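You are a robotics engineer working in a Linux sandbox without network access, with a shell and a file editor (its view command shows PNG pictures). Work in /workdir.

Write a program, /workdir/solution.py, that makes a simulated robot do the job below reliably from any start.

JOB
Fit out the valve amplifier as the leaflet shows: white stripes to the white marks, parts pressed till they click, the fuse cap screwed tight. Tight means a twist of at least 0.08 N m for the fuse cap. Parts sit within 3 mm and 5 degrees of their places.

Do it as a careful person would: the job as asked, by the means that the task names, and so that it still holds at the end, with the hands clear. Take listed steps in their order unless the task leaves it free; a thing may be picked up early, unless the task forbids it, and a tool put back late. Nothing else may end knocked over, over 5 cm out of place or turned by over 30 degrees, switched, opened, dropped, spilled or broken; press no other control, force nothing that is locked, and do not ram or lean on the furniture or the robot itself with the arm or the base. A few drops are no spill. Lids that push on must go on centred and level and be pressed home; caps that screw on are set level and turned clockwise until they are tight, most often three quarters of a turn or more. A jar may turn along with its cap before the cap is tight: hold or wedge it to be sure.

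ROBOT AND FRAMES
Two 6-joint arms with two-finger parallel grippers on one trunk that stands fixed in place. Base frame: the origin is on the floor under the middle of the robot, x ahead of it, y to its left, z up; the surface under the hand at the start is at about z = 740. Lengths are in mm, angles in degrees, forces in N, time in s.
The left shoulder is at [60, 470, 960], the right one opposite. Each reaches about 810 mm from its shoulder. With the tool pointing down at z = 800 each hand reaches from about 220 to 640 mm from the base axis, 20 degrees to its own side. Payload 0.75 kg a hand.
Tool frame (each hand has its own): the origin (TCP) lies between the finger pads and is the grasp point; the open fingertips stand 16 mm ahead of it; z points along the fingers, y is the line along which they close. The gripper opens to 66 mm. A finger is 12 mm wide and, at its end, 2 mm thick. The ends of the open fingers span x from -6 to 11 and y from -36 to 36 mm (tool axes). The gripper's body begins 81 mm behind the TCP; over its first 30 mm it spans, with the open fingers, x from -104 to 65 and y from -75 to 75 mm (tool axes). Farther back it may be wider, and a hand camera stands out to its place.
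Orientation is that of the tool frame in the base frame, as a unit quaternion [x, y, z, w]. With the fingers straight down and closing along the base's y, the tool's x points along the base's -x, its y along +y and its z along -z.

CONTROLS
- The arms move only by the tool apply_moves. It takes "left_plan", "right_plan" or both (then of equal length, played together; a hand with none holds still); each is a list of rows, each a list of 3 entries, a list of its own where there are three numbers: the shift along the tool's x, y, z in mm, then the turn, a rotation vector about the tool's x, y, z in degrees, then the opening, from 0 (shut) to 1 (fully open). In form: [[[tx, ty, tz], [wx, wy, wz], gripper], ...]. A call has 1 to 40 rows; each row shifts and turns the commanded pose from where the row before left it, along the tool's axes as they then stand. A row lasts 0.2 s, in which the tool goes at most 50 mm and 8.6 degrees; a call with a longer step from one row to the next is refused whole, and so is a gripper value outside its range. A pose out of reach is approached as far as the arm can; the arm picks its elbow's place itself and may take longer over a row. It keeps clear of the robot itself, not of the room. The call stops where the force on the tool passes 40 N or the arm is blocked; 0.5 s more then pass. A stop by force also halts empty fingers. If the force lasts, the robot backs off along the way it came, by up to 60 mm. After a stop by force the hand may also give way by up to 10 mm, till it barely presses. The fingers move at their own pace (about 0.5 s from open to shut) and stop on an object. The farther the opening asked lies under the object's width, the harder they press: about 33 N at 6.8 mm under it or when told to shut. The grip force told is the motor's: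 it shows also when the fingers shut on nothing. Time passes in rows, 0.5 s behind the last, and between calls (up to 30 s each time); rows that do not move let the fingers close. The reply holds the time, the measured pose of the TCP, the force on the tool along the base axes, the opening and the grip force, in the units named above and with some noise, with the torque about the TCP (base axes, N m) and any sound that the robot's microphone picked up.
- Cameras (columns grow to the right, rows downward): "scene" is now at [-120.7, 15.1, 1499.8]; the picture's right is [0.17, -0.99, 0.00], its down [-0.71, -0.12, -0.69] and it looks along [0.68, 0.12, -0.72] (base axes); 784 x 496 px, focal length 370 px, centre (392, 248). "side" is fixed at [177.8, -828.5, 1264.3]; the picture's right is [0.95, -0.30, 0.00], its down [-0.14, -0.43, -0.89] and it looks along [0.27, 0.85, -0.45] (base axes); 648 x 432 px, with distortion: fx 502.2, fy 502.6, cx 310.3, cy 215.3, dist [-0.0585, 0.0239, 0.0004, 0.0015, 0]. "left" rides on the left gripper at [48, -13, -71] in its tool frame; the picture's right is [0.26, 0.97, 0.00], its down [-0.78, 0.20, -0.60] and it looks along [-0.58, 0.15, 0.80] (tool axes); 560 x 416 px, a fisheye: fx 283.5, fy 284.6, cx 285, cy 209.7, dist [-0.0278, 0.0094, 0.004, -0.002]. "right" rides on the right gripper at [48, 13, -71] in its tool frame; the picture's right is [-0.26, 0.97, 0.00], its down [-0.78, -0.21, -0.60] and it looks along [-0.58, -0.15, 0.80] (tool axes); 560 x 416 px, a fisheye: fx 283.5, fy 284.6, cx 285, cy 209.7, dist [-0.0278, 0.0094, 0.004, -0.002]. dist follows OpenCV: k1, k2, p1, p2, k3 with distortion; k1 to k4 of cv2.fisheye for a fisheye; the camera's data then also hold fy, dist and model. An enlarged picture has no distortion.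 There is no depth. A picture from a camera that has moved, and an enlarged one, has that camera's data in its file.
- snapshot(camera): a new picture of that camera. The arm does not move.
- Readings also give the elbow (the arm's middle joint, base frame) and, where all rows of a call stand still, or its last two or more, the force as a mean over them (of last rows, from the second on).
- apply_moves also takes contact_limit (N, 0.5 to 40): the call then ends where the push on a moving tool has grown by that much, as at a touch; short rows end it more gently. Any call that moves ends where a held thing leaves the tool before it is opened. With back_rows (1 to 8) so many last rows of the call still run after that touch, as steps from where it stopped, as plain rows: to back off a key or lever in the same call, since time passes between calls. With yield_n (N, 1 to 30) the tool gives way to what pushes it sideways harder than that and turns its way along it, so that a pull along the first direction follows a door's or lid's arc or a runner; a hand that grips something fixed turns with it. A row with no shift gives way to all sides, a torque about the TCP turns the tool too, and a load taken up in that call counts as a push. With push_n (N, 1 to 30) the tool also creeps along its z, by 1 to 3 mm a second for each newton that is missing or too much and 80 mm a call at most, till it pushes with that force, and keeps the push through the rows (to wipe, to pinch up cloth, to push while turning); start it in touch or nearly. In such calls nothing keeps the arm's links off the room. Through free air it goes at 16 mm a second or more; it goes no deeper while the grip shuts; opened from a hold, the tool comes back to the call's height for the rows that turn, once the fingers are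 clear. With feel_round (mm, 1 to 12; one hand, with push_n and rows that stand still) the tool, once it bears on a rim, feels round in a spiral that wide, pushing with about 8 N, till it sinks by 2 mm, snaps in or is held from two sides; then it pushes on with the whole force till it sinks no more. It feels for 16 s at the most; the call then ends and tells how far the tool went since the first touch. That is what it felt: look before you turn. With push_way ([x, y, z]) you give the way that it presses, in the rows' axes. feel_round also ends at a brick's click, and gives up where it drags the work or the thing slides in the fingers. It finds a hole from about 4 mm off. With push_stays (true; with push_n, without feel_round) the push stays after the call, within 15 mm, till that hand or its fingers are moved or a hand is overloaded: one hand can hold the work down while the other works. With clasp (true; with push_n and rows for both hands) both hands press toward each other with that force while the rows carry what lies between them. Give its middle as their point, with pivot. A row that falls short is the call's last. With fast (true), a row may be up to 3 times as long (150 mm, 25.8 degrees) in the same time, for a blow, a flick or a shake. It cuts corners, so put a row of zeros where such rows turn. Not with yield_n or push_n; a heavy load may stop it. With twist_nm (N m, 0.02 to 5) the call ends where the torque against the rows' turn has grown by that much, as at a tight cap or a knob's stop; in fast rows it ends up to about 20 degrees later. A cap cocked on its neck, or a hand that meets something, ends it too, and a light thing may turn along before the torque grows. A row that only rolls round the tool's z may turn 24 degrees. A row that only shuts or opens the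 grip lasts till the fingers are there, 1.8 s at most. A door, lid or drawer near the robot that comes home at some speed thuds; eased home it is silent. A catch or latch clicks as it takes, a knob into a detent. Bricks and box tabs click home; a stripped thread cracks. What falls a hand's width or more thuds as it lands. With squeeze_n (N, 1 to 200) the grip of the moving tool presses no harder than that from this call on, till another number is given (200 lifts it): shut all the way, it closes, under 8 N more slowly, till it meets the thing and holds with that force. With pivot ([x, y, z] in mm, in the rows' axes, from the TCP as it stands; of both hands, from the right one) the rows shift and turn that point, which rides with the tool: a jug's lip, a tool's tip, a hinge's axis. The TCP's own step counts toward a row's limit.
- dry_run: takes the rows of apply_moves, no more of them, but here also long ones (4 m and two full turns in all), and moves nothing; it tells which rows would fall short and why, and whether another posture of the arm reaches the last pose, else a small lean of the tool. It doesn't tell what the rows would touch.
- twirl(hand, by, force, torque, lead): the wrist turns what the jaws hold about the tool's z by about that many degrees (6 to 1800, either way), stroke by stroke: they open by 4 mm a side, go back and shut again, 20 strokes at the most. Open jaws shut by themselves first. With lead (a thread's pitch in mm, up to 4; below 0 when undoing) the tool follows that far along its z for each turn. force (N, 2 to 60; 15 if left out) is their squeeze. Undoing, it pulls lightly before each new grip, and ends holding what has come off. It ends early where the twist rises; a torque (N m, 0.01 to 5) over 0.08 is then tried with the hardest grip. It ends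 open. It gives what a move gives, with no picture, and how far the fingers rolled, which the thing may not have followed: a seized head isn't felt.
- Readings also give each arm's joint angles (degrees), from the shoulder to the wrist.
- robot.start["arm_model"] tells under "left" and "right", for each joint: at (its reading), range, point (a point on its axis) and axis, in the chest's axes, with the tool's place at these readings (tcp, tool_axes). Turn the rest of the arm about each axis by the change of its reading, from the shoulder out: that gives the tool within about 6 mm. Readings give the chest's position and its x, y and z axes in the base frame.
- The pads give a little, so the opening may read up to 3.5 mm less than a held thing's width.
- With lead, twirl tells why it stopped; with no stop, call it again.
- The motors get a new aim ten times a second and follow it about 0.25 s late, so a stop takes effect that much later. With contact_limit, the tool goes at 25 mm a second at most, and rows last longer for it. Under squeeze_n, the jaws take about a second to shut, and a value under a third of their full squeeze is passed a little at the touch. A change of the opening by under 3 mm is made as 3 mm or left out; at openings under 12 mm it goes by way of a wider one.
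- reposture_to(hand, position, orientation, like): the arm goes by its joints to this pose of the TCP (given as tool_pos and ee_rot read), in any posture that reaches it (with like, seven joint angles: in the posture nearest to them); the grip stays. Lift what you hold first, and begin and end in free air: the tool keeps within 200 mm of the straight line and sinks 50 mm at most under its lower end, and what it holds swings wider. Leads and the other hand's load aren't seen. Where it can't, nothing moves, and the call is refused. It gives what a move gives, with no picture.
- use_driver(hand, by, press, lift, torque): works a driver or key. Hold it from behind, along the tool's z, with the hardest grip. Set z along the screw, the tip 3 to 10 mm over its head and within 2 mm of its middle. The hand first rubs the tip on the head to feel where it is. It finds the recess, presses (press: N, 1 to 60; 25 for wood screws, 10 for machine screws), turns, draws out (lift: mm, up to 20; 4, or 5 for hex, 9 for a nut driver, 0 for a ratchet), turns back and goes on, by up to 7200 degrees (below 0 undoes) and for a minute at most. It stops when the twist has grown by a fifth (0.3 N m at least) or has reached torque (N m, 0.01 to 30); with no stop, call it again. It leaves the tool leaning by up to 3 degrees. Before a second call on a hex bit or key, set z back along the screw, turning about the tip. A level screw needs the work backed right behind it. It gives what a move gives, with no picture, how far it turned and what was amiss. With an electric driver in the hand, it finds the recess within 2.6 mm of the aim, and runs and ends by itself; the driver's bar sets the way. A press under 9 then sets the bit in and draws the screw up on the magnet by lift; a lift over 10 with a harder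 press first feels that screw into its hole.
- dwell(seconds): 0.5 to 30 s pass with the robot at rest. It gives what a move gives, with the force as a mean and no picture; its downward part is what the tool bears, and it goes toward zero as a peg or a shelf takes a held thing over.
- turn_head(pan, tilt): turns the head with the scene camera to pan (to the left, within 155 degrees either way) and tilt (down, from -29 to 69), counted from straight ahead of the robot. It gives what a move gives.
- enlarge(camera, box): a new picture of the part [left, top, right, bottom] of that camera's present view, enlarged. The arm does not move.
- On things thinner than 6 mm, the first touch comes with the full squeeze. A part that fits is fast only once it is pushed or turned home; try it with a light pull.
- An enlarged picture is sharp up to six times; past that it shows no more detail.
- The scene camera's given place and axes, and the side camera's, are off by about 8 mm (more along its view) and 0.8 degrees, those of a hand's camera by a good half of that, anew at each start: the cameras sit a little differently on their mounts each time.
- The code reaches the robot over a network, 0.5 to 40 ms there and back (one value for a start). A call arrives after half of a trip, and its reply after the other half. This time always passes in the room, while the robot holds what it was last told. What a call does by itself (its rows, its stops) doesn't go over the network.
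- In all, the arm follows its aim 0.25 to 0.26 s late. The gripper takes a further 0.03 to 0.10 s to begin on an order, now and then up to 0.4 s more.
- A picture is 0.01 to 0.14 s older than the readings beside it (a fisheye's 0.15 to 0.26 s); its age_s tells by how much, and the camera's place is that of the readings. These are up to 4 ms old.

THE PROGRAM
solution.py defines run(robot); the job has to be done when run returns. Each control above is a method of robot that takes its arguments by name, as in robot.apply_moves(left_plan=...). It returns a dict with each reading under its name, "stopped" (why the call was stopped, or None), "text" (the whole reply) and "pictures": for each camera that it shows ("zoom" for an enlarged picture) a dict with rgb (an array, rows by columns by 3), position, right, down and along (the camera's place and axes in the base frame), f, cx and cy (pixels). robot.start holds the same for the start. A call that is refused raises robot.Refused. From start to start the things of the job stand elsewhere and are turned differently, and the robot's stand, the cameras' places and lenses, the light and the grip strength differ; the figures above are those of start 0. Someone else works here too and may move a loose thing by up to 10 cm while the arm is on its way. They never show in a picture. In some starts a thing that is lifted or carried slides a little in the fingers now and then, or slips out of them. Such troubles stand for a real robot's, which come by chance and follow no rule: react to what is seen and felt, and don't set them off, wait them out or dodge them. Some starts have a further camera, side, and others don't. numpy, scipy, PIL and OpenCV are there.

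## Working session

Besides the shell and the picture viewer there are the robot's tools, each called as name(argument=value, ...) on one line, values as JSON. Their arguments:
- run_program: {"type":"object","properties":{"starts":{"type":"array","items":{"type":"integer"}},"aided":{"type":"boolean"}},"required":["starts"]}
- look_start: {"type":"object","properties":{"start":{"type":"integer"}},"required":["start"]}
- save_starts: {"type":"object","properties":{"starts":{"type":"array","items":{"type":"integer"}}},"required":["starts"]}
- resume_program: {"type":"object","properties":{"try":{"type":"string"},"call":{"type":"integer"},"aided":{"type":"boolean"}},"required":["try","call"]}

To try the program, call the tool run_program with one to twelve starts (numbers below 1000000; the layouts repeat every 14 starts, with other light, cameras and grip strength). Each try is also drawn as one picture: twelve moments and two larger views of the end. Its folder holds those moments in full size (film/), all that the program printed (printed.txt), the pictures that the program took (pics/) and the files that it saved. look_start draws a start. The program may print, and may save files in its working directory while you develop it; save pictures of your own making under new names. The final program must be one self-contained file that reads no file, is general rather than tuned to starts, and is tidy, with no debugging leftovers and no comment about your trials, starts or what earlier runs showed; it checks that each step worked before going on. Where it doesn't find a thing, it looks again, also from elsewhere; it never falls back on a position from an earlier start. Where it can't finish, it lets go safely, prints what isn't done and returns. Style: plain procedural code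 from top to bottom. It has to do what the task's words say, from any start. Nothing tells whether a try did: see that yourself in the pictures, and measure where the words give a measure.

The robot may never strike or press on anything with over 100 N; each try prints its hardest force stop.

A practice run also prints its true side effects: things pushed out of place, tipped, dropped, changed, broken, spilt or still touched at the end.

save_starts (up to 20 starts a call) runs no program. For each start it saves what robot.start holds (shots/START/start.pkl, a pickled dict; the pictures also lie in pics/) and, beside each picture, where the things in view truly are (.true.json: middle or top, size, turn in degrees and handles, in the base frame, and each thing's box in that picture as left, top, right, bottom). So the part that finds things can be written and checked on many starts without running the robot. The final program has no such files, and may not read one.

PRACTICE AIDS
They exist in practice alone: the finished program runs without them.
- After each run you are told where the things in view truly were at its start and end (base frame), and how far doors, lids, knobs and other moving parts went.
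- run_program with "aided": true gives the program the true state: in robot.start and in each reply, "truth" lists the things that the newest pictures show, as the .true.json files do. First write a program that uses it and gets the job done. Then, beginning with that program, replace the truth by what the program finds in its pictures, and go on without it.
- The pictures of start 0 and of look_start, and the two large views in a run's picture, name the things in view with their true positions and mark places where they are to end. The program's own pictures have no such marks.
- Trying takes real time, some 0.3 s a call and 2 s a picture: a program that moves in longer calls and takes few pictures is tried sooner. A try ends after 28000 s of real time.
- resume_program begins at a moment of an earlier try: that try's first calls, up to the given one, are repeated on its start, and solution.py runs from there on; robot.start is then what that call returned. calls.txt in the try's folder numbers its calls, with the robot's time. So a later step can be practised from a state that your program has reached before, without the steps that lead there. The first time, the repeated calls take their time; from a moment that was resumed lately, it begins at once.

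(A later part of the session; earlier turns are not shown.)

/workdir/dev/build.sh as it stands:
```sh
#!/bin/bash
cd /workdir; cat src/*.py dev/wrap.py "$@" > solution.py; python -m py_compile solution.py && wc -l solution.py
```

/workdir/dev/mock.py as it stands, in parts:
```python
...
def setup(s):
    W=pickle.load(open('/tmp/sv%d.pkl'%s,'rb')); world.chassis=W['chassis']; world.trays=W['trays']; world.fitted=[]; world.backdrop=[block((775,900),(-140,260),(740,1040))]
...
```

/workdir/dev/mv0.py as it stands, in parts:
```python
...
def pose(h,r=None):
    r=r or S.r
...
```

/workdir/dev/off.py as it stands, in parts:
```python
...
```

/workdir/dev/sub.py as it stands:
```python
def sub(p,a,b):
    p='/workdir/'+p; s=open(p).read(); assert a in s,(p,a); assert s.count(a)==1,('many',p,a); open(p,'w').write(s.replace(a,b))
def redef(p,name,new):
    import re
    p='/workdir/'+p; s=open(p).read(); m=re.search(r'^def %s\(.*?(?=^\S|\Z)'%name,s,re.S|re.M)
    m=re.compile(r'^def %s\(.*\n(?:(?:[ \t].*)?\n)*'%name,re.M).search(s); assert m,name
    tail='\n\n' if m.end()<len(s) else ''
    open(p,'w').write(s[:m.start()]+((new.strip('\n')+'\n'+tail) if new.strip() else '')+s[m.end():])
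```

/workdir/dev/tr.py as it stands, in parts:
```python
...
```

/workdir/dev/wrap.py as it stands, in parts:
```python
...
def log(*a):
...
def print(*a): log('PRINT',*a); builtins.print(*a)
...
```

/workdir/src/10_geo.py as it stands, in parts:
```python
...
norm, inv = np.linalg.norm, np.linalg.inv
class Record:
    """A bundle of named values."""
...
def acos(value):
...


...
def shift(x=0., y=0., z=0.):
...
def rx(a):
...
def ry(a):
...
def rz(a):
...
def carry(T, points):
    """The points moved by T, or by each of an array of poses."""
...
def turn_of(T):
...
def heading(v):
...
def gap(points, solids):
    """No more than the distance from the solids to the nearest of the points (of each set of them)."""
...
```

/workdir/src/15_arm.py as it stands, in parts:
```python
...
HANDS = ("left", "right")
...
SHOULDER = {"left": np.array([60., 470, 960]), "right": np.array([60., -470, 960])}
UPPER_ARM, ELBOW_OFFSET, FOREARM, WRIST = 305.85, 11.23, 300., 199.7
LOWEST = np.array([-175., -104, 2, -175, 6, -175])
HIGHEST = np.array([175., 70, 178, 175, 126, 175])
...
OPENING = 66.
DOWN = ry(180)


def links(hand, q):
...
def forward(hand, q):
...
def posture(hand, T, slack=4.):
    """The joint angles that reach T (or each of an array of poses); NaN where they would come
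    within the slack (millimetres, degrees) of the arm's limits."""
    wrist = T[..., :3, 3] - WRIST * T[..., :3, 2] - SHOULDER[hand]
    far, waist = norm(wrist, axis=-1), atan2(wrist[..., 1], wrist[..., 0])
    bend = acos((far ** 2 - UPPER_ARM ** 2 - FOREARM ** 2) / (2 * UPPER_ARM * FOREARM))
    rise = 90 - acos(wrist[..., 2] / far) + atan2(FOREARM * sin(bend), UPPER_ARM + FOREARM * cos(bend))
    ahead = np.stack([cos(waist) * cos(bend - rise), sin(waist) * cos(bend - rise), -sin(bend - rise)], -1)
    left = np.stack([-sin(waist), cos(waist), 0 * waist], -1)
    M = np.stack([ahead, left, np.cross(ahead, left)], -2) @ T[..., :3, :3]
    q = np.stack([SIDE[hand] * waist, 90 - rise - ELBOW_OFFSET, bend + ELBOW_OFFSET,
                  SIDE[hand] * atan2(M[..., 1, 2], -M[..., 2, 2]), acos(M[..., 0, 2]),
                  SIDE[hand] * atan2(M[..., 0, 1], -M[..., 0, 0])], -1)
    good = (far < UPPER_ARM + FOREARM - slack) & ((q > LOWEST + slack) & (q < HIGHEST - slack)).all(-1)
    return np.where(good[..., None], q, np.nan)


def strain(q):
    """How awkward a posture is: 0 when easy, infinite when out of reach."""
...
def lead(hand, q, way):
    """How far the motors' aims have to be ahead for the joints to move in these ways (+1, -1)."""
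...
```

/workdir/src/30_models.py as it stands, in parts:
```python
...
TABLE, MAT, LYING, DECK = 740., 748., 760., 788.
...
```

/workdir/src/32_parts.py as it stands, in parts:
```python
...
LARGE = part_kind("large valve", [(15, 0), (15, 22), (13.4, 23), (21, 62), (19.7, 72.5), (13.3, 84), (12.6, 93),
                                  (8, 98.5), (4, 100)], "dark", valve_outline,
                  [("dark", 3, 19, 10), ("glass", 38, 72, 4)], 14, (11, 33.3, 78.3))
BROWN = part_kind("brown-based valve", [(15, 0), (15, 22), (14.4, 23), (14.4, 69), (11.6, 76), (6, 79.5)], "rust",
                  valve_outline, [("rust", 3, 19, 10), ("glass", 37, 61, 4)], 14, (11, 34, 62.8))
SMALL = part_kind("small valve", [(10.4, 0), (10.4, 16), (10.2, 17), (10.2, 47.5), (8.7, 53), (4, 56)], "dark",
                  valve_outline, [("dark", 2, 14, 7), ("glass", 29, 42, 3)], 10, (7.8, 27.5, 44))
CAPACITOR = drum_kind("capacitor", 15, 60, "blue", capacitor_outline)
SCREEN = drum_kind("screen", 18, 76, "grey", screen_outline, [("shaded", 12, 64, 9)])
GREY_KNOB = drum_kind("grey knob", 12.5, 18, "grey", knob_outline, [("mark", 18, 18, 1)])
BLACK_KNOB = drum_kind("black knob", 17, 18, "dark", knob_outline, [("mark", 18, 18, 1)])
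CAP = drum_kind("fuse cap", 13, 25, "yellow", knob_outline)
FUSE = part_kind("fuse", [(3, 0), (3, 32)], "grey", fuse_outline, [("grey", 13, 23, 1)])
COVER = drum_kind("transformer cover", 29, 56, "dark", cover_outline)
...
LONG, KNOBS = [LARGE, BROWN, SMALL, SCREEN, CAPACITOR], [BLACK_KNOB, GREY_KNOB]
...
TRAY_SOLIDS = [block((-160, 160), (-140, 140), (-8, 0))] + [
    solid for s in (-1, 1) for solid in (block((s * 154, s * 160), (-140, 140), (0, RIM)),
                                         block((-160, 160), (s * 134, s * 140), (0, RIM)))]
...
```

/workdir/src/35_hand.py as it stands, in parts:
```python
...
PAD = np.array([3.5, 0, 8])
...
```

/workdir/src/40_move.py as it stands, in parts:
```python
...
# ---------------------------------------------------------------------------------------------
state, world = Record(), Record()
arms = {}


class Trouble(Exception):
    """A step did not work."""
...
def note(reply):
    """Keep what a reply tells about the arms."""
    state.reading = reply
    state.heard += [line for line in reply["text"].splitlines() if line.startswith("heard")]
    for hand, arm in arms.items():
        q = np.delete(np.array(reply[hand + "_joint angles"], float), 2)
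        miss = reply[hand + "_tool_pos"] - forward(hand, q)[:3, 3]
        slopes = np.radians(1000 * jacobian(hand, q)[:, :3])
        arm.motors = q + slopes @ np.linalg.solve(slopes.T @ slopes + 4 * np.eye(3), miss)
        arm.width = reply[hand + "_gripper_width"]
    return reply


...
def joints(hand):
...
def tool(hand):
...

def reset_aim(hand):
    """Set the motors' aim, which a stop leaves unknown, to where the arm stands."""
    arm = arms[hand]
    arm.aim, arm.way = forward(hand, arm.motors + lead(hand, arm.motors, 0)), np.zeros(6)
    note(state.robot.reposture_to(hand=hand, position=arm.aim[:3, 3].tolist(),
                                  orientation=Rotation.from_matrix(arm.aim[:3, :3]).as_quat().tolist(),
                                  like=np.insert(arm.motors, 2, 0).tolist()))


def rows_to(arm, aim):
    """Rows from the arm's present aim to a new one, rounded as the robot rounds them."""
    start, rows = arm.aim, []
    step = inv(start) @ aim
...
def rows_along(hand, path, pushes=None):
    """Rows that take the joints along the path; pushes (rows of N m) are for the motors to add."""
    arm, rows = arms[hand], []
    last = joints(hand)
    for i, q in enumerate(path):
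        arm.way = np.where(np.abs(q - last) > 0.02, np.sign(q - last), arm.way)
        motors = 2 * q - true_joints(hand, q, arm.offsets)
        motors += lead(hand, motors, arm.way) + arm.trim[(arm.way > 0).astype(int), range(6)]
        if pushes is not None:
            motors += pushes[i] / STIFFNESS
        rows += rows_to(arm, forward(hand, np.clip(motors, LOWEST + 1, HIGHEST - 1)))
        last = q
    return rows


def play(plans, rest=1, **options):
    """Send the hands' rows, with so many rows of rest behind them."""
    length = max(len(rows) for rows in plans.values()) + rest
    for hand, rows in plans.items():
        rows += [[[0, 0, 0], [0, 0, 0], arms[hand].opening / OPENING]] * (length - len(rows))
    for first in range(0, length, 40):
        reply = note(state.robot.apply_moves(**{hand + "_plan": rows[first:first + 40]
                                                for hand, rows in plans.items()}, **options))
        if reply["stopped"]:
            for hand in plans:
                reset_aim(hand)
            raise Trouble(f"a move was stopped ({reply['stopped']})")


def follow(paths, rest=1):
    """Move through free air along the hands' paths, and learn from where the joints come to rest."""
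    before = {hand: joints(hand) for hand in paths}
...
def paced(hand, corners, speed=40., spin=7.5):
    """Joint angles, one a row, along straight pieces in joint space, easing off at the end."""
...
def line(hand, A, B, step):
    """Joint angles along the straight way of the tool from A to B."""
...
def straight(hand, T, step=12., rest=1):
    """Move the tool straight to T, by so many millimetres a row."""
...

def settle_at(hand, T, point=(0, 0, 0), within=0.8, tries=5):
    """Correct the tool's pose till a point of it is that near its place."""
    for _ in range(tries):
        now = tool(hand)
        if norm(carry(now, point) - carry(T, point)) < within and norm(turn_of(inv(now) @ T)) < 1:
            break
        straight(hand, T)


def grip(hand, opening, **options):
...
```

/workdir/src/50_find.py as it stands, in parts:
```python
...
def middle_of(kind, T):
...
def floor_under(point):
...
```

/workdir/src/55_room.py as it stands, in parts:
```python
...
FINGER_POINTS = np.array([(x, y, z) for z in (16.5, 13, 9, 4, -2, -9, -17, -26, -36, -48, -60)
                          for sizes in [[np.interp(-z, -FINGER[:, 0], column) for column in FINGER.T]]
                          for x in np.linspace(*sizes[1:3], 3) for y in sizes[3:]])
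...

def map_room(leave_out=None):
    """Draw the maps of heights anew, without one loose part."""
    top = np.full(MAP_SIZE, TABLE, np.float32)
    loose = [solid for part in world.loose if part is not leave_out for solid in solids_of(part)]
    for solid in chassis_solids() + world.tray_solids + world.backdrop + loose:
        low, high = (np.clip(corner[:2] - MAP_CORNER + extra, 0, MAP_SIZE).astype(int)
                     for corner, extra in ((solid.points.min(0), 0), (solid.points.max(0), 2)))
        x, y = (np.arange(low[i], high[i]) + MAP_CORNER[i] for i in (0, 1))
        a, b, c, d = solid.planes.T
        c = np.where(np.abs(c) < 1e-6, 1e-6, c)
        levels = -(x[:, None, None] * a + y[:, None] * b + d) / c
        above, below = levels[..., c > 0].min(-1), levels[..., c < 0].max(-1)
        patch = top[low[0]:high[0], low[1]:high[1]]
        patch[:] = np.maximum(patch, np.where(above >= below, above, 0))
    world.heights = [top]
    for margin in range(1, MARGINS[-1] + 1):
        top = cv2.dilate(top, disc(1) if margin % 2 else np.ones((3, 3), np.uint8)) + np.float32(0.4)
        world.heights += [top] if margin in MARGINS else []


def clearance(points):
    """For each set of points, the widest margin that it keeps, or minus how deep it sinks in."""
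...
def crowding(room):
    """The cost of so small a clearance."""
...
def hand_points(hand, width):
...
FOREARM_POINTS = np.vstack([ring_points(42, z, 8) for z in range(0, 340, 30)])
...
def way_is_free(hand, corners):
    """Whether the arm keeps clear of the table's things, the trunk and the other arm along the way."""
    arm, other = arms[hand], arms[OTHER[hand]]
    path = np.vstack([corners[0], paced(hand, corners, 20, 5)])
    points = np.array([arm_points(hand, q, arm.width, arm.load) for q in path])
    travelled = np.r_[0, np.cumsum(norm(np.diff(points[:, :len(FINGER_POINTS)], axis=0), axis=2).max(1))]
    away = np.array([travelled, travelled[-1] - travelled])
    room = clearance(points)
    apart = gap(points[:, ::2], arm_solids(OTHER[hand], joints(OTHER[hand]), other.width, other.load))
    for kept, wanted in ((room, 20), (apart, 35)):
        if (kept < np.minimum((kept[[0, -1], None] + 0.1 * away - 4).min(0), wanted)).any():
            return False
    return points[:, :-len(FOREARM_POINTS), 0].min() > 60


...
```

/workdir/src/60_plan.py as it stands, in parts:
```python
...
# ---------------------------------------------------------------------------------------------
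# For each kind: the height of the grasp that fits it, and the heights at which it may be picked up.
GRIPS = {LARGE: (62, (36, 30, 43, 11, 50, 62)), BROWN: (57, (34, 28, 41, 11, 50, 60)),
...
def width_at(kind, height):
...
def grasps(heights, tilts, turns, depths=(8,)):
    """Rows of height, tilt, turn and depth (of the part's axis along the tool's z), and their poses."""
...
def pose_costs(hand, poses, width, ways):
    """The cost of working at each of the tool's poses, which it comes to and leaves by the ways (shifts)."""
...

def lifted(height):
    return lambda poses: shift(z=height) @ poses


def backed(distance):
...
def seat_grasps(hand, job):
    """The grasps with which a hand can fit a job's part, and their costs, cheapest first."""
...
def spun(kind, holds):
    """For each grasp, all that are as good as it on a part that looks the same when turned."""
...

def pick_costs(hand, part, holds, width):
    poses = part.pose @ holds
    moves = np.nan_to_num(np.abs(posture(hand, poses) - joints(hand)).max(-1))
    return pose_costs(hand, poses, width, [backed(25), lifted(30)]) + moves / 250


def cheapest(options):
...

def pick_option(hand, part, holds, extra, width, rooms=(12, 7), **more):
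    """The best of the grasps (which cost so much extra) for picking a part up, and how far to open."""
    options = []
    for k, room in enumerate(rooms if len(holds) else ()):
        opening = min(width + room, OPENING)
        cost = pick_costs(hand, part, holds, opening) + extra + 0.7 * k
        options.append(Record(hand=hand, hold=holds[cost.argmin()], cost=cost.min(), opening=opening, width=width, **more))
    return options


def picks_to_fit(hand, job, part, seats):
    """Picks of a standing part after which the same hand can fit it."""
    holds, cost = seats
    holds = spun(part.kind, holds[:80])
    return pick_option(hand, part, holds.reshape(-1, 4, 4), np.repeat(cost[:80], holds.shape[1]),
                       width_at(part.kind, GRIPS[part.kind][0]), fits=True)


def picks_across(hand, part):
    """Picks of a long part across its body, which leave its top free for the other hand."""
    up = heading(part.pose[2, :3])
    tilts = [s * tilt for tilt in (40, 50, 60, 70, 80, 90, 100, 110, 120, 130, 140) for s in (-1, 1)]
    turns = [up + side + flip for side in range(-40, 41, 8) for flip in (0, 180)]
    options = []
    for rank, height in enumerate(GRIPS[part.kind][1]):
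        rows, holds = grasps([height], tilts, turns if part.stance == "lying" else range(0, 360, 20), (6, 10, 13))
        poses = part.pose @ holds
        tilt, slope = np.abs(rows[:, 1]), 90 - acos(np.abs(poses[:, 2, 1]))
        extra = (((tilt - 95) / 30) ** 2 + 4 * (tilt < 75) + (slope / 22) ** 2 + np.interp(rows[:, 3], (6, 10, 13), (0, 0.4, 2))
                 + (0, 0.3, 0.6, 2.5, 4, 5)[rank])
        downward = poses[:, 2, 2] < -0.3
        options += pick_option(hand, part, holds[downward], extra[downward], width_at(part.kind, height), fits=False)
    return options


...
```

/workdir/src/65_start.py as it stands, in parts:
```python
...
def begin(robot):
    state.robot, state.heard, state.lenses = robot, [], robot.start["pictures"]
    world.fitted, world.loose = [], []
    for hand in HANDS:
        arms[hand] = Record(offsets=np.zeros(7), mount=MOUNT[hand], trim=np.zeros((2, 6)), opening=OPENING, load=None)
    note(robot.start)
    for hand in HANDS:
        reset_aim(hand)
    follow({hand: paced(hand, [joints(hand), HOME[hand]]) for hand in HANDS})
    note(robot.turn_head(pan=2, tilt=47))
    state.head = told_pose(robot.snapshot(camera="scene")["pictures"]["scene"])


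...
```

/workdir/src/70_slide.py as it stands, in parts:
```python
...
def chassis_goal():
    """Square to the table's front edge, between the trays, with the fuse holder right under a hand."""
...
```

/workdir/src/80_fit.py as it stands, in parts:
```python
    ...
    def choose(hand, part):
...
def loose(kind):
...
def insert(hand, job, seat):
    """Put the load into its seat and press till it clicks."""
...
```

View /workdir/view/a.png

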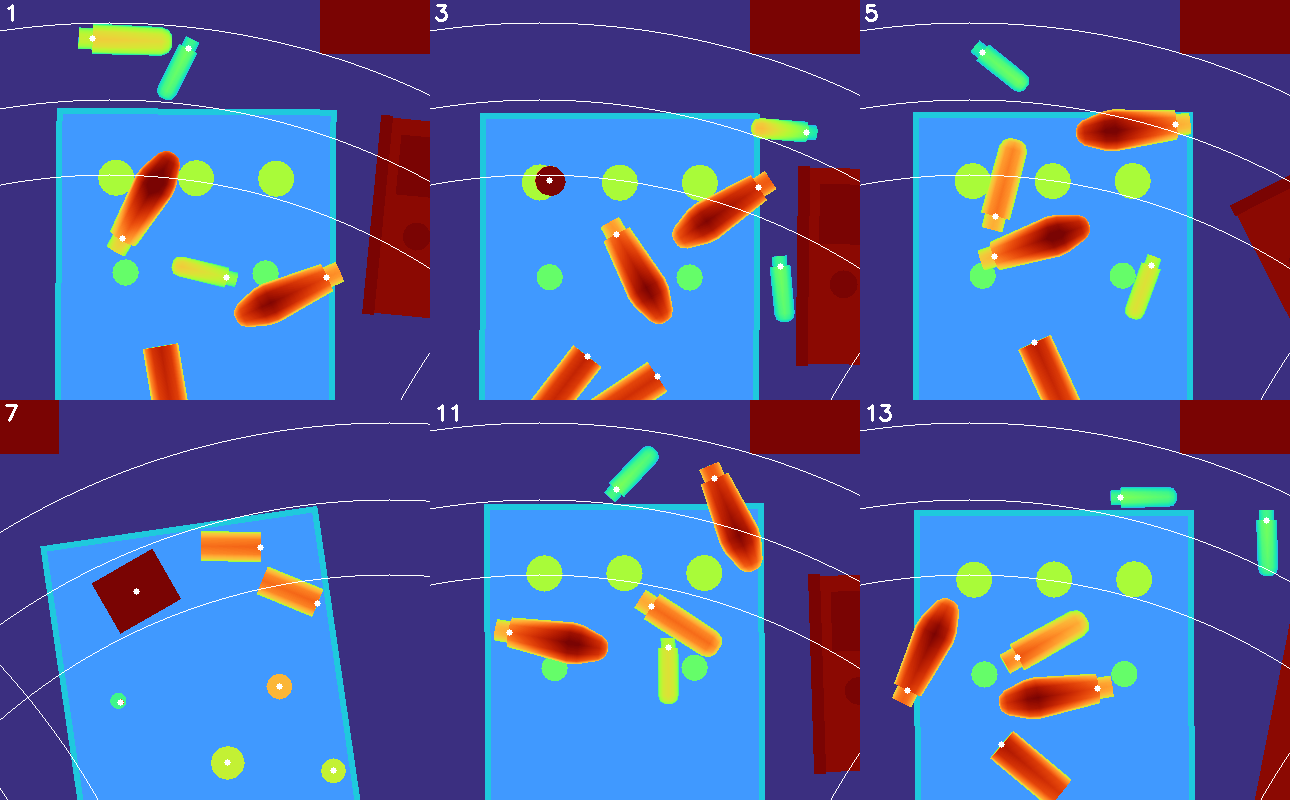

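```bash
cd /workdir; export OMP_NUM_THREADS=1 OPENBLAS_NUM_THREADS=1; cat > /tmp/h3.py <<'EOF'
import sys; sys.argv=['x']
exec(open('/workdir/dev/mock.py').read().split("if __name__")[0])
for s,kind,xy in ((1,BROWN,(787,455)),(13,SMALL,(731,294)),(1,SMALL,(759,403)),(5,SMALL,(770,436)),(11,SMALL,(751,375)),(13,SMALL,(686,171)),(5,SMALL,(543,295)),(11,SMALL,(553,341)),(3,SMALL,(695,221))):
    setup(14+s); world.chassis=chassis_goal(); part=min(loose(kind),key=lambda p:norm(p.pose[:2,3]-xy)); map_room(part)
    up=heading(part.pose[2,:3]); print(s,kind.name,xy,'z',middle_of(kind,part.pose)[2])
    rows,holds=grasps((9,14,19,28,41) if kind is SMALL else (11,28,34,41,50),[a*t for t in range(40,141,10) for a in(1,-1)],[up+a+f for a in range(-54,55,6) for f in (0,180)],(6,10,13))
    out=[]
    for dy in (0,-3,3):
        P=part.pose@holds@shift(y=dy); st=strain(posture('left',P)); ok=np.isfinite(st)&(P[:,2,2]<-.3)
        for way in (backed(25),lifted(30)): ok&=np.abs(posture('left',way(P),2)-posture('left',P)).max(-1)<60
        pts=carry(P[ok],hand_points('left',width_at(kind,19)+7)); n=2*len(FINGER_POINTS)
        cf,cp=clearance(pts[:,:n]),clearance(pts[:,n:]); sl=90-acos(np.abs(P[ok][:,2,1]))
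        c=st[ok]+crowding(np.minimum(cf,cp))+(sl/22)**2+np.interp(rows[ok][:,3], (6, 10, 13), (0, 0.4, 2))
        out+=[(c[i],rows[ok][i][[0,1,3]],dy,sl[i],st[ok][i],cf[i],cp[i]) for i in np.argsort(c)[:2]]
    for o in sorted(out,key=lambda o:o[0])[:4]: print('    %.1f %s dy %d slope %.0f strain %.1f fingers %.1f palm %.1f'%o)
EOF
python /tmp/h3.py
```

```text
1 brown-based valve (787, 455) z 754.8854241233524
13 small valve (731, 294) z 749.8004686284108
    33.2 [ 9. 90. 10.] dy -3 slope 36 strain 0.2 fingers -6.5 palm 8.0
    33.5 [  9. -90.  10.] dy 3 slope 36 strain 0.3 fingers -6.6 palm 8.0
    34.4 [14. 90. 10.] dy -3 slope 36 strain 0.3 fingers -6.7 palm 5.0
    38.1 [  9. -90.  13.] dy 3 slope 36 strain 0.2 fingers -7.1 palm 12.0
1 small valve (759, 403) z 749.893911178824
    8.4 [ 41. -60.  13.] dy 3 slope 6 strain 0.1 fingers 2.0 palm -0.4
    9.4 [ 41. -60.  13.] dy 0 slope 6 strain 0.2 fingers 3.0 palm -0.8
    11.2 [ 41. -60.  13.] dy -3 slope 6 strain 0.2 fingers 5.0 palm -1.4
    14.8 [ 41. -60.  13.] dy 3 slope 12 strain 0.1 fingers -0.5 palm -2.7
5 small valve (770, 436) z 750.1100840780775
    9.5 [ 28. -70.  13.] dy 3 slope 30 strain 0.4 fingers -0.1 palm 2.0
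    10.2 [ 41. -80.  13.] dy 3 slope 36 strain 0.2 fingers -0.1 palm 3.0
    10.6 [41. 80. 13.] dy -3 slope 36 strain 0.3 fingers -0.2 palm 5.0
    13.5 [ 28. -70.  13.] dy 0 slope 30 strain 0.3 fingers -1.6 palm 2.0
11 small valve (751, 375) z 749.7897995802233
    5.6 [  14. -130.   13.] dy 3 slope 12 strain 0.3 fingers 1.0 palm 8.0
    5.8 [  19. -130.   13.] dy 3 slope 18 strain 0.2 fingers 1.0 palm 5.0
    6.0 [ 14. 120.  13.] dy -3 slope 18 strain 0.4 fingers 1.0 palm 8.0
    6.4 [ 19. 120.  13.] dy -3 slope 24 strain 0.2 fingers 1.0 palm 3.0
13 small valve (686, 171) z 749.8644894592534
    0.9 [ 28. -50.  10.] dy -3 slope 0 strain 0.2 fingers 5.0 palm 12.0
    0.9 [ 28. -50.  10.] dy 0 slope 0 strain 0.2 fingers 5.0 palm 12.0
    1.0 [ 28. -50.  10.] dy 3 slope 0 strain 0.3 fingers 5.0 palm 8.0
    1.4 [ 41. -50.  10.] dy -3 slope 0 strain 0.0 fingers 3.0 palm 12.0
5 small valve (543, 295) z 758.0162359838477
    1.4 [41. 80. 10.] dy -3 slope 0 strain 0.0 fingers 3.0 palm 20.0
    1.4 [41. 90. 10.] dy -3 slope 0 strain 0.0 fingers 3.0 palm 20.0
    1.7 [41. 70. 10.] dy 0 slope 0 strain 0.3 fingers 3.0 palm 20.0
    2.2 [41. 90. 10.] dy 0 slope 0 strain 0.0 fingers 2.0 palm 20.0
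11 small valve (553, 341) z 758.0439577329842
    0.7 [41. 80. 10.] dy 3 slope 0 strain 0.0 fingers 5.0 palm 20.0
    0.8 [41. 70. 10.] dy 3 slope 0 strain 0.1 fingers 5.0 palm 20.0
    0.8 [ 41. -70.  10.] dy -3 slope 0 strain 0.1 fingers 5.0 palm 20.0
    1.2 [ 41. -80.  10.] dy -3 slope 0 strain 0.5 fingers 5.0 palm 20.0
3 small valve (695, 221) z 757.1922069405715
    4.3 [28. 70. 10.] dy 3 slope 29 strain 0.3 fingers 3.0 palm 2.0
    5.0 [28. 70. 13.] dy 3 slope 29 strain 0.2 fingers 3.0 palm 5.0
    5.1 [ 19. -70.  13.] dy -3 slope 29 strain 0.3 fingers 3.0 palm 3.0
    5.2 [ 14. -70.  13.] dy -3 slope 29 strain 0.4 fingers 3.0 palm 5.0
```

```bash
cd /workdir; cat > dev/y3.py <<'EOF'
@session
def run(robot):
    begin(robot); log([j['range'] for j in robot.start['arm_model']['left']['joints']] if 'joints' in robot.start['arm_model']['left'] else robot.start['arm_model']['left'])
    hand='left'; HIGHEST[1]=75; LOWEST[4]=-30
    for q in ([0,50,30,0,20,90],[0,66,30,0,20,90],[0,68,30,0,20,90],[0,69,30,0,20,90],[0,70,30,0,20,90],[0,71,30,0,20,90],[0,60,20,0,20,90],[0,60,15,0,20,90],[0,60,30,0,8,90],[0,60,30,0,4,90],[0,60,30,0,-4,90],[0,60,30,0,-14,90],[0,50,30,0,20,90]):
        q=np.array(q,float)
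        try: follow({hand:paced(hand,[joints(hand),q])},2)
        except Trouble: pass
        log(q,joints(hand),posture(hand,arms[hand].aim,-5))
EOF
sh dev/build.sh dev/tr.py dev/y3.py
```

```text
2163 solution.py
```

run_program(starts=[1])

```text
start 1: the program ran to its end; ended at 29 s after 18 calls; force stops 0; side effects: none; picture: runs/019_start1/film.png
truly, at the start (base frame, mm): amplifier chassis middle [602.0, 58.0, 789.0], turned -95.0 degrees; fuse middle [558.0, -207.0, 764.0], turned -91.0 degrees; transformer cover middle [554.0, -362.0, 776.0], turned -91.0 degrees; large valve middle [628.0, 436.0, 767.0], turned -137.0 degrees; large valve middle [532.0, 294.0, 767.0], turned -9.0 degrees; brown-based valve middle [787.0, 455.0, 755.0], turned 177.0 degrees; small valve middle [759.0, 403.0, 750.0], turned -116.0 degrees; small valve middle [557.0, 374.0, 758.0], turned -11.0 degrees; valve screen middle [446.0, 413.0, 766.0], turned 100.0 degrees; valve screen middle [331.0, 275.0, 758.0], turned 68.0 degrees; capacitor middle [602.0, -184.0, 763.0], turned -39.0 degrees; capacitor middle [676.0, -284.0, 763.0], turned -106.0 degrees; grey knob middle [426.0, -109.0, 749.0], turned -131.0 degrees; black knob middle [508.0, -283.0, 757.0], turned 77.0 degrees; grey knob middle [471.0, -338.0, 757.0], turned 39.0 degrees; fuse cap middle [645.0, -382.0, 760.0], turned -104.0 degrees
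truly, at the end (base frame, mm): amplifier chassis middle [602.0, 58.0, 789.0], turned -95.0 degrees; fuse middle [558.0, -207.0, 764.0], turned -91.0 degrees; transformer cover middle [554.0, -362.0, 776.0], turned -91.0 degrees; large valve middle [628.0, 436.0, 767.0], turned -137.0 degrees; large valve middle [532.0, 294.0, 767.0], turned -9.0 degrees; brown-based valve middle [787.0, 455.0, 755.0], turned 177.0 degrees; small valve middle [759.0, 403.0, 750.0], turned -116.0 degrees; small valve middle [557.0, 374.0, 758.0], turned -11.0 degrees; valve screen middle [446.0, 413.0, 766.0], turned 100.0 degrees; valve screen middle [331.0, 275.0, 758.0], turned 68.0 degrees; capacitor middle [602.0, -184.0, 763.0], turned -39.0 degrees; capacitor middle [676.0, -284.0, 763.0], turned -106.0 degrees; grey knob middle [426.0, -109.0, 749.0], turned -131.0 degrees; black knob middle [508.0, -283.0, 757.0], turned 77.0 degrees; grey knob middle [471.0, -338.0, 757.0], turned 39.0 degrees; fuse cap middle [645.0, -382.0, 760.0], turned -104.0 degrees
```

```bash
cd /workdir; cut -c1-700 runs/019_start1/out.txt
```

```text
   6.2 #5 {'at': [30.14, 3.81, 0.0, 84.92, -0.09, 92.15, 29.94], 'range': [[-175.0, 175.0], [-104.0, 70.0], [0.0, 0.0], [2.0, 178.0], [-175.0, 175.0], [-105.0, 126.0], [-175.0, 175.0]], 'point': [[60.0, 470.0, -48.0], [60.0, 470.0, 0.0], [60.0, 470.0, 0.0], [128.6, 430.2, 295.4], [301.5, 329.8, 299.8], [388.0, 279.6, 302.0], [386.7, 280.5, 197.3]], 'axis': [[0.0, 0.0, -1.0], [0.5021, 0.8648, 0.0], [0.0, 0.0, 0.0], [0.5021, 0.8648, 0.0], [-0.8646, 0.502, -0.0222], [0.5021, 0.8648, 0.0016], [0.0124, -0.0091, 0.9999]], 'slides': [False, False, False, False, False, False, False], 'tcp': [385.6, 281.4, 102.3], 'tool_axes': [[-0.9999, 0.0026, 0.0116], [0.0027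, 1.0, 0.0091], [-0.0116, 0.0091, -0.99
  10.9 #6 [ 0. 50. 30.  0. 20. 90.] [ 0.1 50.1 29.9 -0.4 20.1 90. ] [ 0.1 49.5 29.1 -0.1 19.6 89.9]
  13.3 #7 [ 0. 66. 30.  0. 20. 90.] [-0.1 66.3 29.3  1.  20.1 89.1] [-0.1 65.4 29.3  0.1 19.6 89.9]
  14.4 #8 [ 0. 68. 30.  0. 20. 90.] [ 0.1 67.9 30.  -0.1 19.9 89.9] [ 0.1 67.3 29.8 -0.2 19.6 89.9]
  15.5 #9 [ 0. 69. 30.  0. 20. 90.] [ 0.  69.2 30.  -0.6 20.5 90.1] [-0.1 68.4 29.8 -0.4 20.  89.9]
  16.6 #10 [ 0. 70. 30.  0. 20. 90.] [ 0.1 69.7 30.3 -0.6 19.8 90. ] [-0.1 69.2 29.9 -0.1 19.6 89.7]
  17.8 #11 [ 0. 71. 30.  0. 20. 90.] [ 0.  70.2 31.6  0.6 18.7 89.3] [-0.1 70.4 29.6  0.2 19.7 89.7]
  20.1 #12 [ 0. 60. 20.  0. 20. 90.] [-0.1 59.6 20.  -0.6 20.2 90.3] [-0.1 57.6 18.8 -0.2 20.3 89.8]
  21.2 #13 [ 0. 60. 15.  0. 20. 90.] [-0.  59.6 16.3  0.8 19.1 88.8] [ 0.1 59.9 13.6 -0.1 19.8 89.7]
  23.0 #14 [ 0. 60. 30.  0.  8. 90.] [ 0.  61.3 29.9  0.3  8.4 89.8] [ 0.1 60.  29.9  0.2  8.2 89.7]
  24.1 #15 [ 0. 60. 30.  0.  4. 90.] [ 0.  60.4 30.7  0.   4.7 90.1] [ 0.1 57.8 29.9  0.   4.  89.7]
  25.4 #16 [ 0. 60. 30.  0. -4. 90.] [ 0.  59.9 29.4  0.9 -4.2 89.4] [  0.1  57.6  28.3 179.9   4.4 -89.7]
  26.8 #17 [  0.  60.  30.   0. -14.  90.] [  0.   59.9  30.5   0.6 -14.1  89.2] [  0.1  59.3  29.6 179.9  14.3 -90.2]
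  28.7 #18 [ 0. 50. 30.  0. 20. 90.] [ 0.  49.9 30.1 -0.1 19.9 90. ] [ 0.1 47.8 28.6 -0.4 20.3 90.2]
  28.7 #18 END cpu 0.62
```

```bash
cd /workdir; cat runs/01[0-9]*/out.txt | grep TEXT | cut -d' ' -f3- | sed 's/.*TEXT//' | cut -c1-330 | sed 's/[0-9.]\+/N/g' | sort | uniq -c | sort -rn | head -20; grep -h -B2 -A6 "reach" runs/016*/out.txt | cut -c1-330 | head -30
```

```text
     69  apply_moves None right joints allow a turn about the tool's z of: [N, -N]
     69  apply_moves None left joints allow a turn about the tool's z of: [N, -N]
     41  apply_moves None left joints allow a turn about the tool's z of: [N, -N] | right joints allow a turn about the tool's z of: [N, -N]
      2  reposture_to None stops so far: N
      2  apply_moves None heard: snap
      1  twirl the arm has no room for the strokes fingers rolled: N | strokes: N | stopped: the arm has no room for the strokes
      1  twirl None fingers rolled: N | strokes: N
      1  apply_moves stopped in row N (left hand): the arm was blocked; the commanded pose is now the measured one stops so far: N | stopped in row N (left hand): the arm was blocked; the commanded pose is now the measured one
      1  apply_moves None left hand out of reach, approached as far as the arm can: row N (row N: the arm can't take that pose from this posture; short by N mm and N degrees)
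```

```bash
cd /workdir; cp -r src /tmp/src_v1; cat > /tmp/e1.py <<'EOF'
exec(open('/workdir/dev/sub.py').read())
# ---- arm
sub('src/15_arm.py','LOWEST = np.array([-175., -104, 2, -175, 6, -175])','LOWEST = np.array([-175., -104, 2, -175, 4, -175])')
sub('src/15_arm.py','DOWN = ry(180)\n','DOWN = ry(180)\narms = {hand: Record(offsets=np.zeros(7)) for hand in HANDS}\n')
sub('src/15_arm.py','''    good = (far < UPPER_ARM + FOREARM - slack) & ((q > LOWEST + slack) & (q < HIGHEST - slack)).all(-1)
''','''    motors, margins = q - arms[hand].offsets[:6], slack * np.array([1, 0.3, 1, 1, 1, 1])
    good = (far < UPPER_ARM + FOREARM - slack) & ((motors > LOWEST + margins) & (motors < HIGHEST - margins)).all(-1)
''')
# ---- moving
sub('src/40_move.py','state, world = Record(), Record()\narms = {}\n','state, world = Record(), Record()\n')
sub('src/40_move.py','''    state.heard += [line for line in reply["text"].splitlines() if line.startswith("heard")]
''','''    state.heard += "".join(line for line in reply["text"].splitlines() if line.startswith("heard"))
''')
redef('src/40_move.py','reset_aim','''
def reset_aim(hand):
    """Set the motors' aim to where the arm stands."""
    arm = arms[hand]
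    arm.aim, arm.way = forward(hand, arm.motors + lead(hand, arm.motors, 0)), np.zeros(6)
    try:
        note(state.robot.reposture_to(hand=hand, position=arm.aim[:3, 3].tolist(),
                                      orientation=Rotation.from_matrix(arm.aim[:3, :3]).as_quat().tolist(),
                                      like=np.insert(arm.motors, 2, 0).tolist()))
    except state.robot.Refused:
        arm.aim = forward(hand, arm.motors)
''')
sub('src/40_move.py','np.clip(motors, LOWEST + 1, HIGHEST - 1)','np.clip(motors, LOWEST + [1, 1, 1, 1, -9, 1], HIGHEST - 0.5)')
sub('src/40_move.py','''            raise Trouble(f"a move was stopped ({reply['stopped']})")
''','''            raise Trouble(f"a move was stopped ({reply['stopped']})")
    for hand in plans:
        if f"{hand} hand out of reach" in reply["text"]:
            reset_aim(hand)
''')
redef('src/40_move.py','settle_at','''
def settle_at(hand, T, point=(0, 0, 0), within=0.8, tries=5):
    """Correct the tool's pose till a point of it is that near its place (its height matters less)."""
    for _ in range(tries):
        now = tool(hand)
        if norm((carry(now, point) - carry(T, point)) * [1, 1, 0.5]) < within and norm(turn_of(inv(now) @ T)) < 1:
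            break
        straight(hand, T)
''')
sub('src/65_start.py','state.robot, state.heard, state.lenses = robot, [], robot.start["pictures"]','state.robot, state.heard, state.lenses = robot, "", robot.start["pictures"]')
sub('src/65_start.py','world.fitted, world.loose = [], []','world.fitted, world.loose, world.refuted = [], [], []')
# ---- room
sub('src/55_room.py','''def map_room(leave_out=None):
    """Draw the maps of heights anew, without one loose part."""''','''def map_room(*left_out):
    """Draw the maps of heights anew, without some loose parts."""''')
sub('src/55_room.py','if part is not leave_out for','if part not in left_out for')
sub('src/55_room.py','''    return points[:, :-len(FOREARM_POINTS), 0].min() > 60
''','''    ahead = points[:, :-len(FOREARM_POINTS), 0].min(1)
    return ahead.min() > min(60, ahead[0] - 5, ahead[-1] - 5)
''')
# ---- plan
s=open('/workdir/src/60_plan.py').read()
a=s.index('# For each kind: the height'); b=s.index('SPINS =')
s=s[:a]+'''# For each kind: the height of the grasp that fits it, those that leave room for that grasp, and others.
GRIPS = {LARGE: (62, (36, 30, 11), (44, 53, 62)), BROWN: (57, (32, 27, 11), (41, 50, 60)),
         SMALL: (45, (18, 13, 8), (25, 33, 42)), CAPACITOR: (47, (20, 13), (28, 37, 46)),
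         SCREEN: (62, (38, 33, 43), (22, 54)), GREY_KNOB: (12.5,), BLACK_KNOB: (12.5,), CAP: (15,), COVER: (40,),
         FUSE: (31,)}
'''+s[b:]
open('/workdir/src/60_plan.py','w').write(s)
sub('src/60_plan.py','''def lifted(height):''','''def best_pose(hand, poses, extra, width, ways):
    """The index and the cost of the cheapest of the poses, each of which costs so much extra."""
    least = extra + strain(posture(hand, poses))
    order, best = np.argsort(least)[:(least < 40).sum()], (0, np.inf)
    for first in range(0, len(order), 400):
        batch = order[first:first + 400]
        if least[batch[0]] >= best[1]:
            break
        cost = extra[batch] + pose_costs(hand, poses[batch], width, ways)
        best = min(best, (batch[cost.argmin()], cost.min()), key=lambda pair: pair[1])
    return best


def lifted(height):''')
redef('src/60_plan.py','pick_costs','')
redef('src/60_plan.py','pick_option','''
def pick_options(hand, part, holds, extra, width, aside=0, **more):
    """The best of the grasps (which cost so much extra and lie so far aside) with the fingers opened more and less."""
    poses, options = part.pose @ holds, []
    extra = extra + np.nan_to_num(np.abs(posture(hand, poses) - joints(hand)).max(-1)) / 250
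    for room in (12, 7) if len(holds) else ():
        opening = min(width + room, OPENING)
        tight = np.interp(room / 2 - np.abs(aside), (-2.5, 0.5, 3.5, 6), (7, 2.5, 0.7, 0))
        i, cost = best_pose(hand, poses, extra + tight, opening, [backed(25), lifted(30)])
        options.append(Record(hand=hand, part=part, hold=holds[i], cost=cost, opening=opening, width=width, **more))
    return options


def leaning(kind, holds, cost):
    """The grasps, and for the cover, which tips into line as the fingers shut, those that lean sideways."""
    leans = np.array([0, -6, 6, -12, 12] if kind is COVER else [0])
    tips = np.array([shift(*PAD) @ rx(lean) @ shift(*-PAD) for lean in leans])
    return (holds[:, None] @ tips).reshape(-1, 4, 4), (cost[:, None] + np.abs(leans) / 3).ravel()
''')
redef('src/60_plan.py','picks_to_fit','''
def picks_to_fit(hand, part, seats):
    """Picks of a standing part with the grasps (and their costs) by which the hand can fit it."""
    holds, cost = spun(part.kind, seats[0][:80]), seats[1][:80]
    holds, cost = leaning(part.kind, holds.reshape(-1, 4, 4), np.repeat(cost, holds.shape[1]))
    return pick_options(hand, part, holds, cost, width_at(part.kind, GRIPS[part.kind][0]), fits=True)


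def picks_to_move(hand, part):
    """Picks of any part that is only to be set down elsewhere."""
    if part.kind in LONG:
        return picks_across(hand, part, 0)
    height = GRIPS[part.kind][0]
    rows, holds = grasps([height], range(-48, 49, 6), (90, 270) if part.kind is COVER else range(0, 360, 15))
    holds, cost = leaning(part.kind, holds, (rows[:, 1] / 30) ** 2 + np.maximum(rows[:, 1], 0) / 15)
    return pick_options(hand, part, holds, cost, width_at(part.kind, height), fits=False)
''')
redef('src/60_plan.py','picks_across','''
def picks_across(hand, part, again=7):
    """Picks of a long part across its body; again: the cost of one that leaves the other hand no room at its top."""
    up, lying = heading(part.pose[2, :3]), part.stance == "lying"
    tilts = [s * tilt for tilt in range(40, 141, 10) for s in (-1, 1)]
    turns = [up + side + flip for side in range(-51, 52, 3) for flip in (0, 180)] if lying else range(0, 360, 20)
    asides = np.array([0, -3, 3, -6, 6] if lying else [0])
    nudges = np.array([rz(up) @ shift(y=aside) @ rz(-up) for aside in asides])
    _, low, high = GRIPS[part.kind]
    options = []
    for rank, height in enumerate(low + high):
        rows, holds = grasps([height], tilts, turns, (6, 10, 13))
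        poses = part.pose @ holds
        tilt, slope = np.abs(rows[:, 1]), 90 - acos(np.abs(poses[:, 2, 1]))
        passable = (height in low) & (tilt > 75) & ((tilt < 105) | (part.kind is not SCREEN))
        extra = (((tilt - 95) / 35) ** 2 + (slope / 22) ** 2 + np.interp(rows[:, 3], (6, 10, 13), (0, 0.4, 2))
                 + again * ~passable + 0.3 * rank)
        able = (poses[:, 2, 2] < -0.3) & np.isfinite(strain(posture(hand, poses, 0)))
        options += pick_options(hand, part, (nudges[:, None] @ holds[able]).reshape(-1, 4, 4),
                                np.tile(extra[able], len(asides)), width_at(part.kind, height),
                                np.repeat(asides, able.sum()), fits=False)
    return options


def best_pick(parts, choose, *left_out):
    """The cheapest way to pick up one of the parts; choose(hand, part) tells the ways there are."""
    options = []
    for part in parts:
        map_room(part, *left_out)
        options += [option for hand in HANDS for option in choose(hand, part)]
    map_room()
    return cheapest(options)


def free_rests(kind, keep_off):
    """Poses in which a part can rest on the table or a mat with room round it."""
    edges = np.vstack([carry(T, TRAY_SOLIDS[0].points) for T in world.trays])[:, 1]
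    places = np.array([shift(x, y, floor_under((x, y, 0))) for x in range(290, 640, 25)
                       for y in np.arange(edges.min() + 50, edges.max() - 50, 25)])
    stance = shift(z=kind.radius) @ ry(90) @ shift(z=-kind.height / 2) if kind in LONG else np.eye(4)
    rests = (places[:, None] @ np.array([rz(yaw) @ stance for yaw in range(0, 360, 30)])).reshape(-1, 4, 4)
    ground = carry(rests, kind.points[::2])
    ground[..., 2] = np.repeat(places[:, 2, 3], 12)[:, None] + 10
    free = clearance(ground) >= 20
    for solid in keep_off:
        free[free] = gap(ground[free], [solid]) > 15
    return rests[free]


def best_rest(hand, job, keep_off):
    """Where the hand had best set its load down: if for a job, where a hand can pick it up and fit it."""
    load = arms[hand].load
    rests = free_rests(load.kind, keep_off)
    extra = norm(rests[:, :2, 3] - tool(hand)[:2, 3], axis=1) / 200
    if load.kind in LONG:
        on_table = rests[:, 2, 3] < TABLE + load.kind.radius + 1
        extra += 4 * on_table + np.maximum(norm(rests[:, :2, 3] - SHOULDER[hand][:2], axis=1) - 500, 0) / 30
        rests = rests @ rz(90 * np.sign(load.pose[1, 0] or 1) * 0 + 180 - heading(load.pose[2, :3]) - 180)
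    elif job:
        later = np.full(len(rests), np.inf)
        for taker in HANDS:
            holds, costs = seat_grasps(taker, job)
            for i in np.unique(holds[:, 2, 0].round(2), return_index=True)[1]:
                cost = pose_costs(taker, rests @ holds[i], min(load.width + 12, OPENING), [backed(25), lifted(30)])
                later = np.minimum(later, cost + costs[i])
        extra += np.minimum(later, 20)
    i, cost = best_pose(hand, rests @ inv(load.pose), extra, min(load.width + 12, OPENING), [lifted(30)])
    if cost > 40:
        raise Trouble(f"there is no place for the {load.kind.name}")
    return rests[i]
''')
sub('src/60_plan.py','''        rests = rests @ rz(90 * np.sign(load.pose[1, 0] or 1) * 0 + 180 - heading(load.pose[2, :3]) - 180)
''','''        rests = rests @ rz(-heading(load.pose[2, :3]))
''')
EOF
python3 /tmp/e1.py
```

```text
(no output)
```

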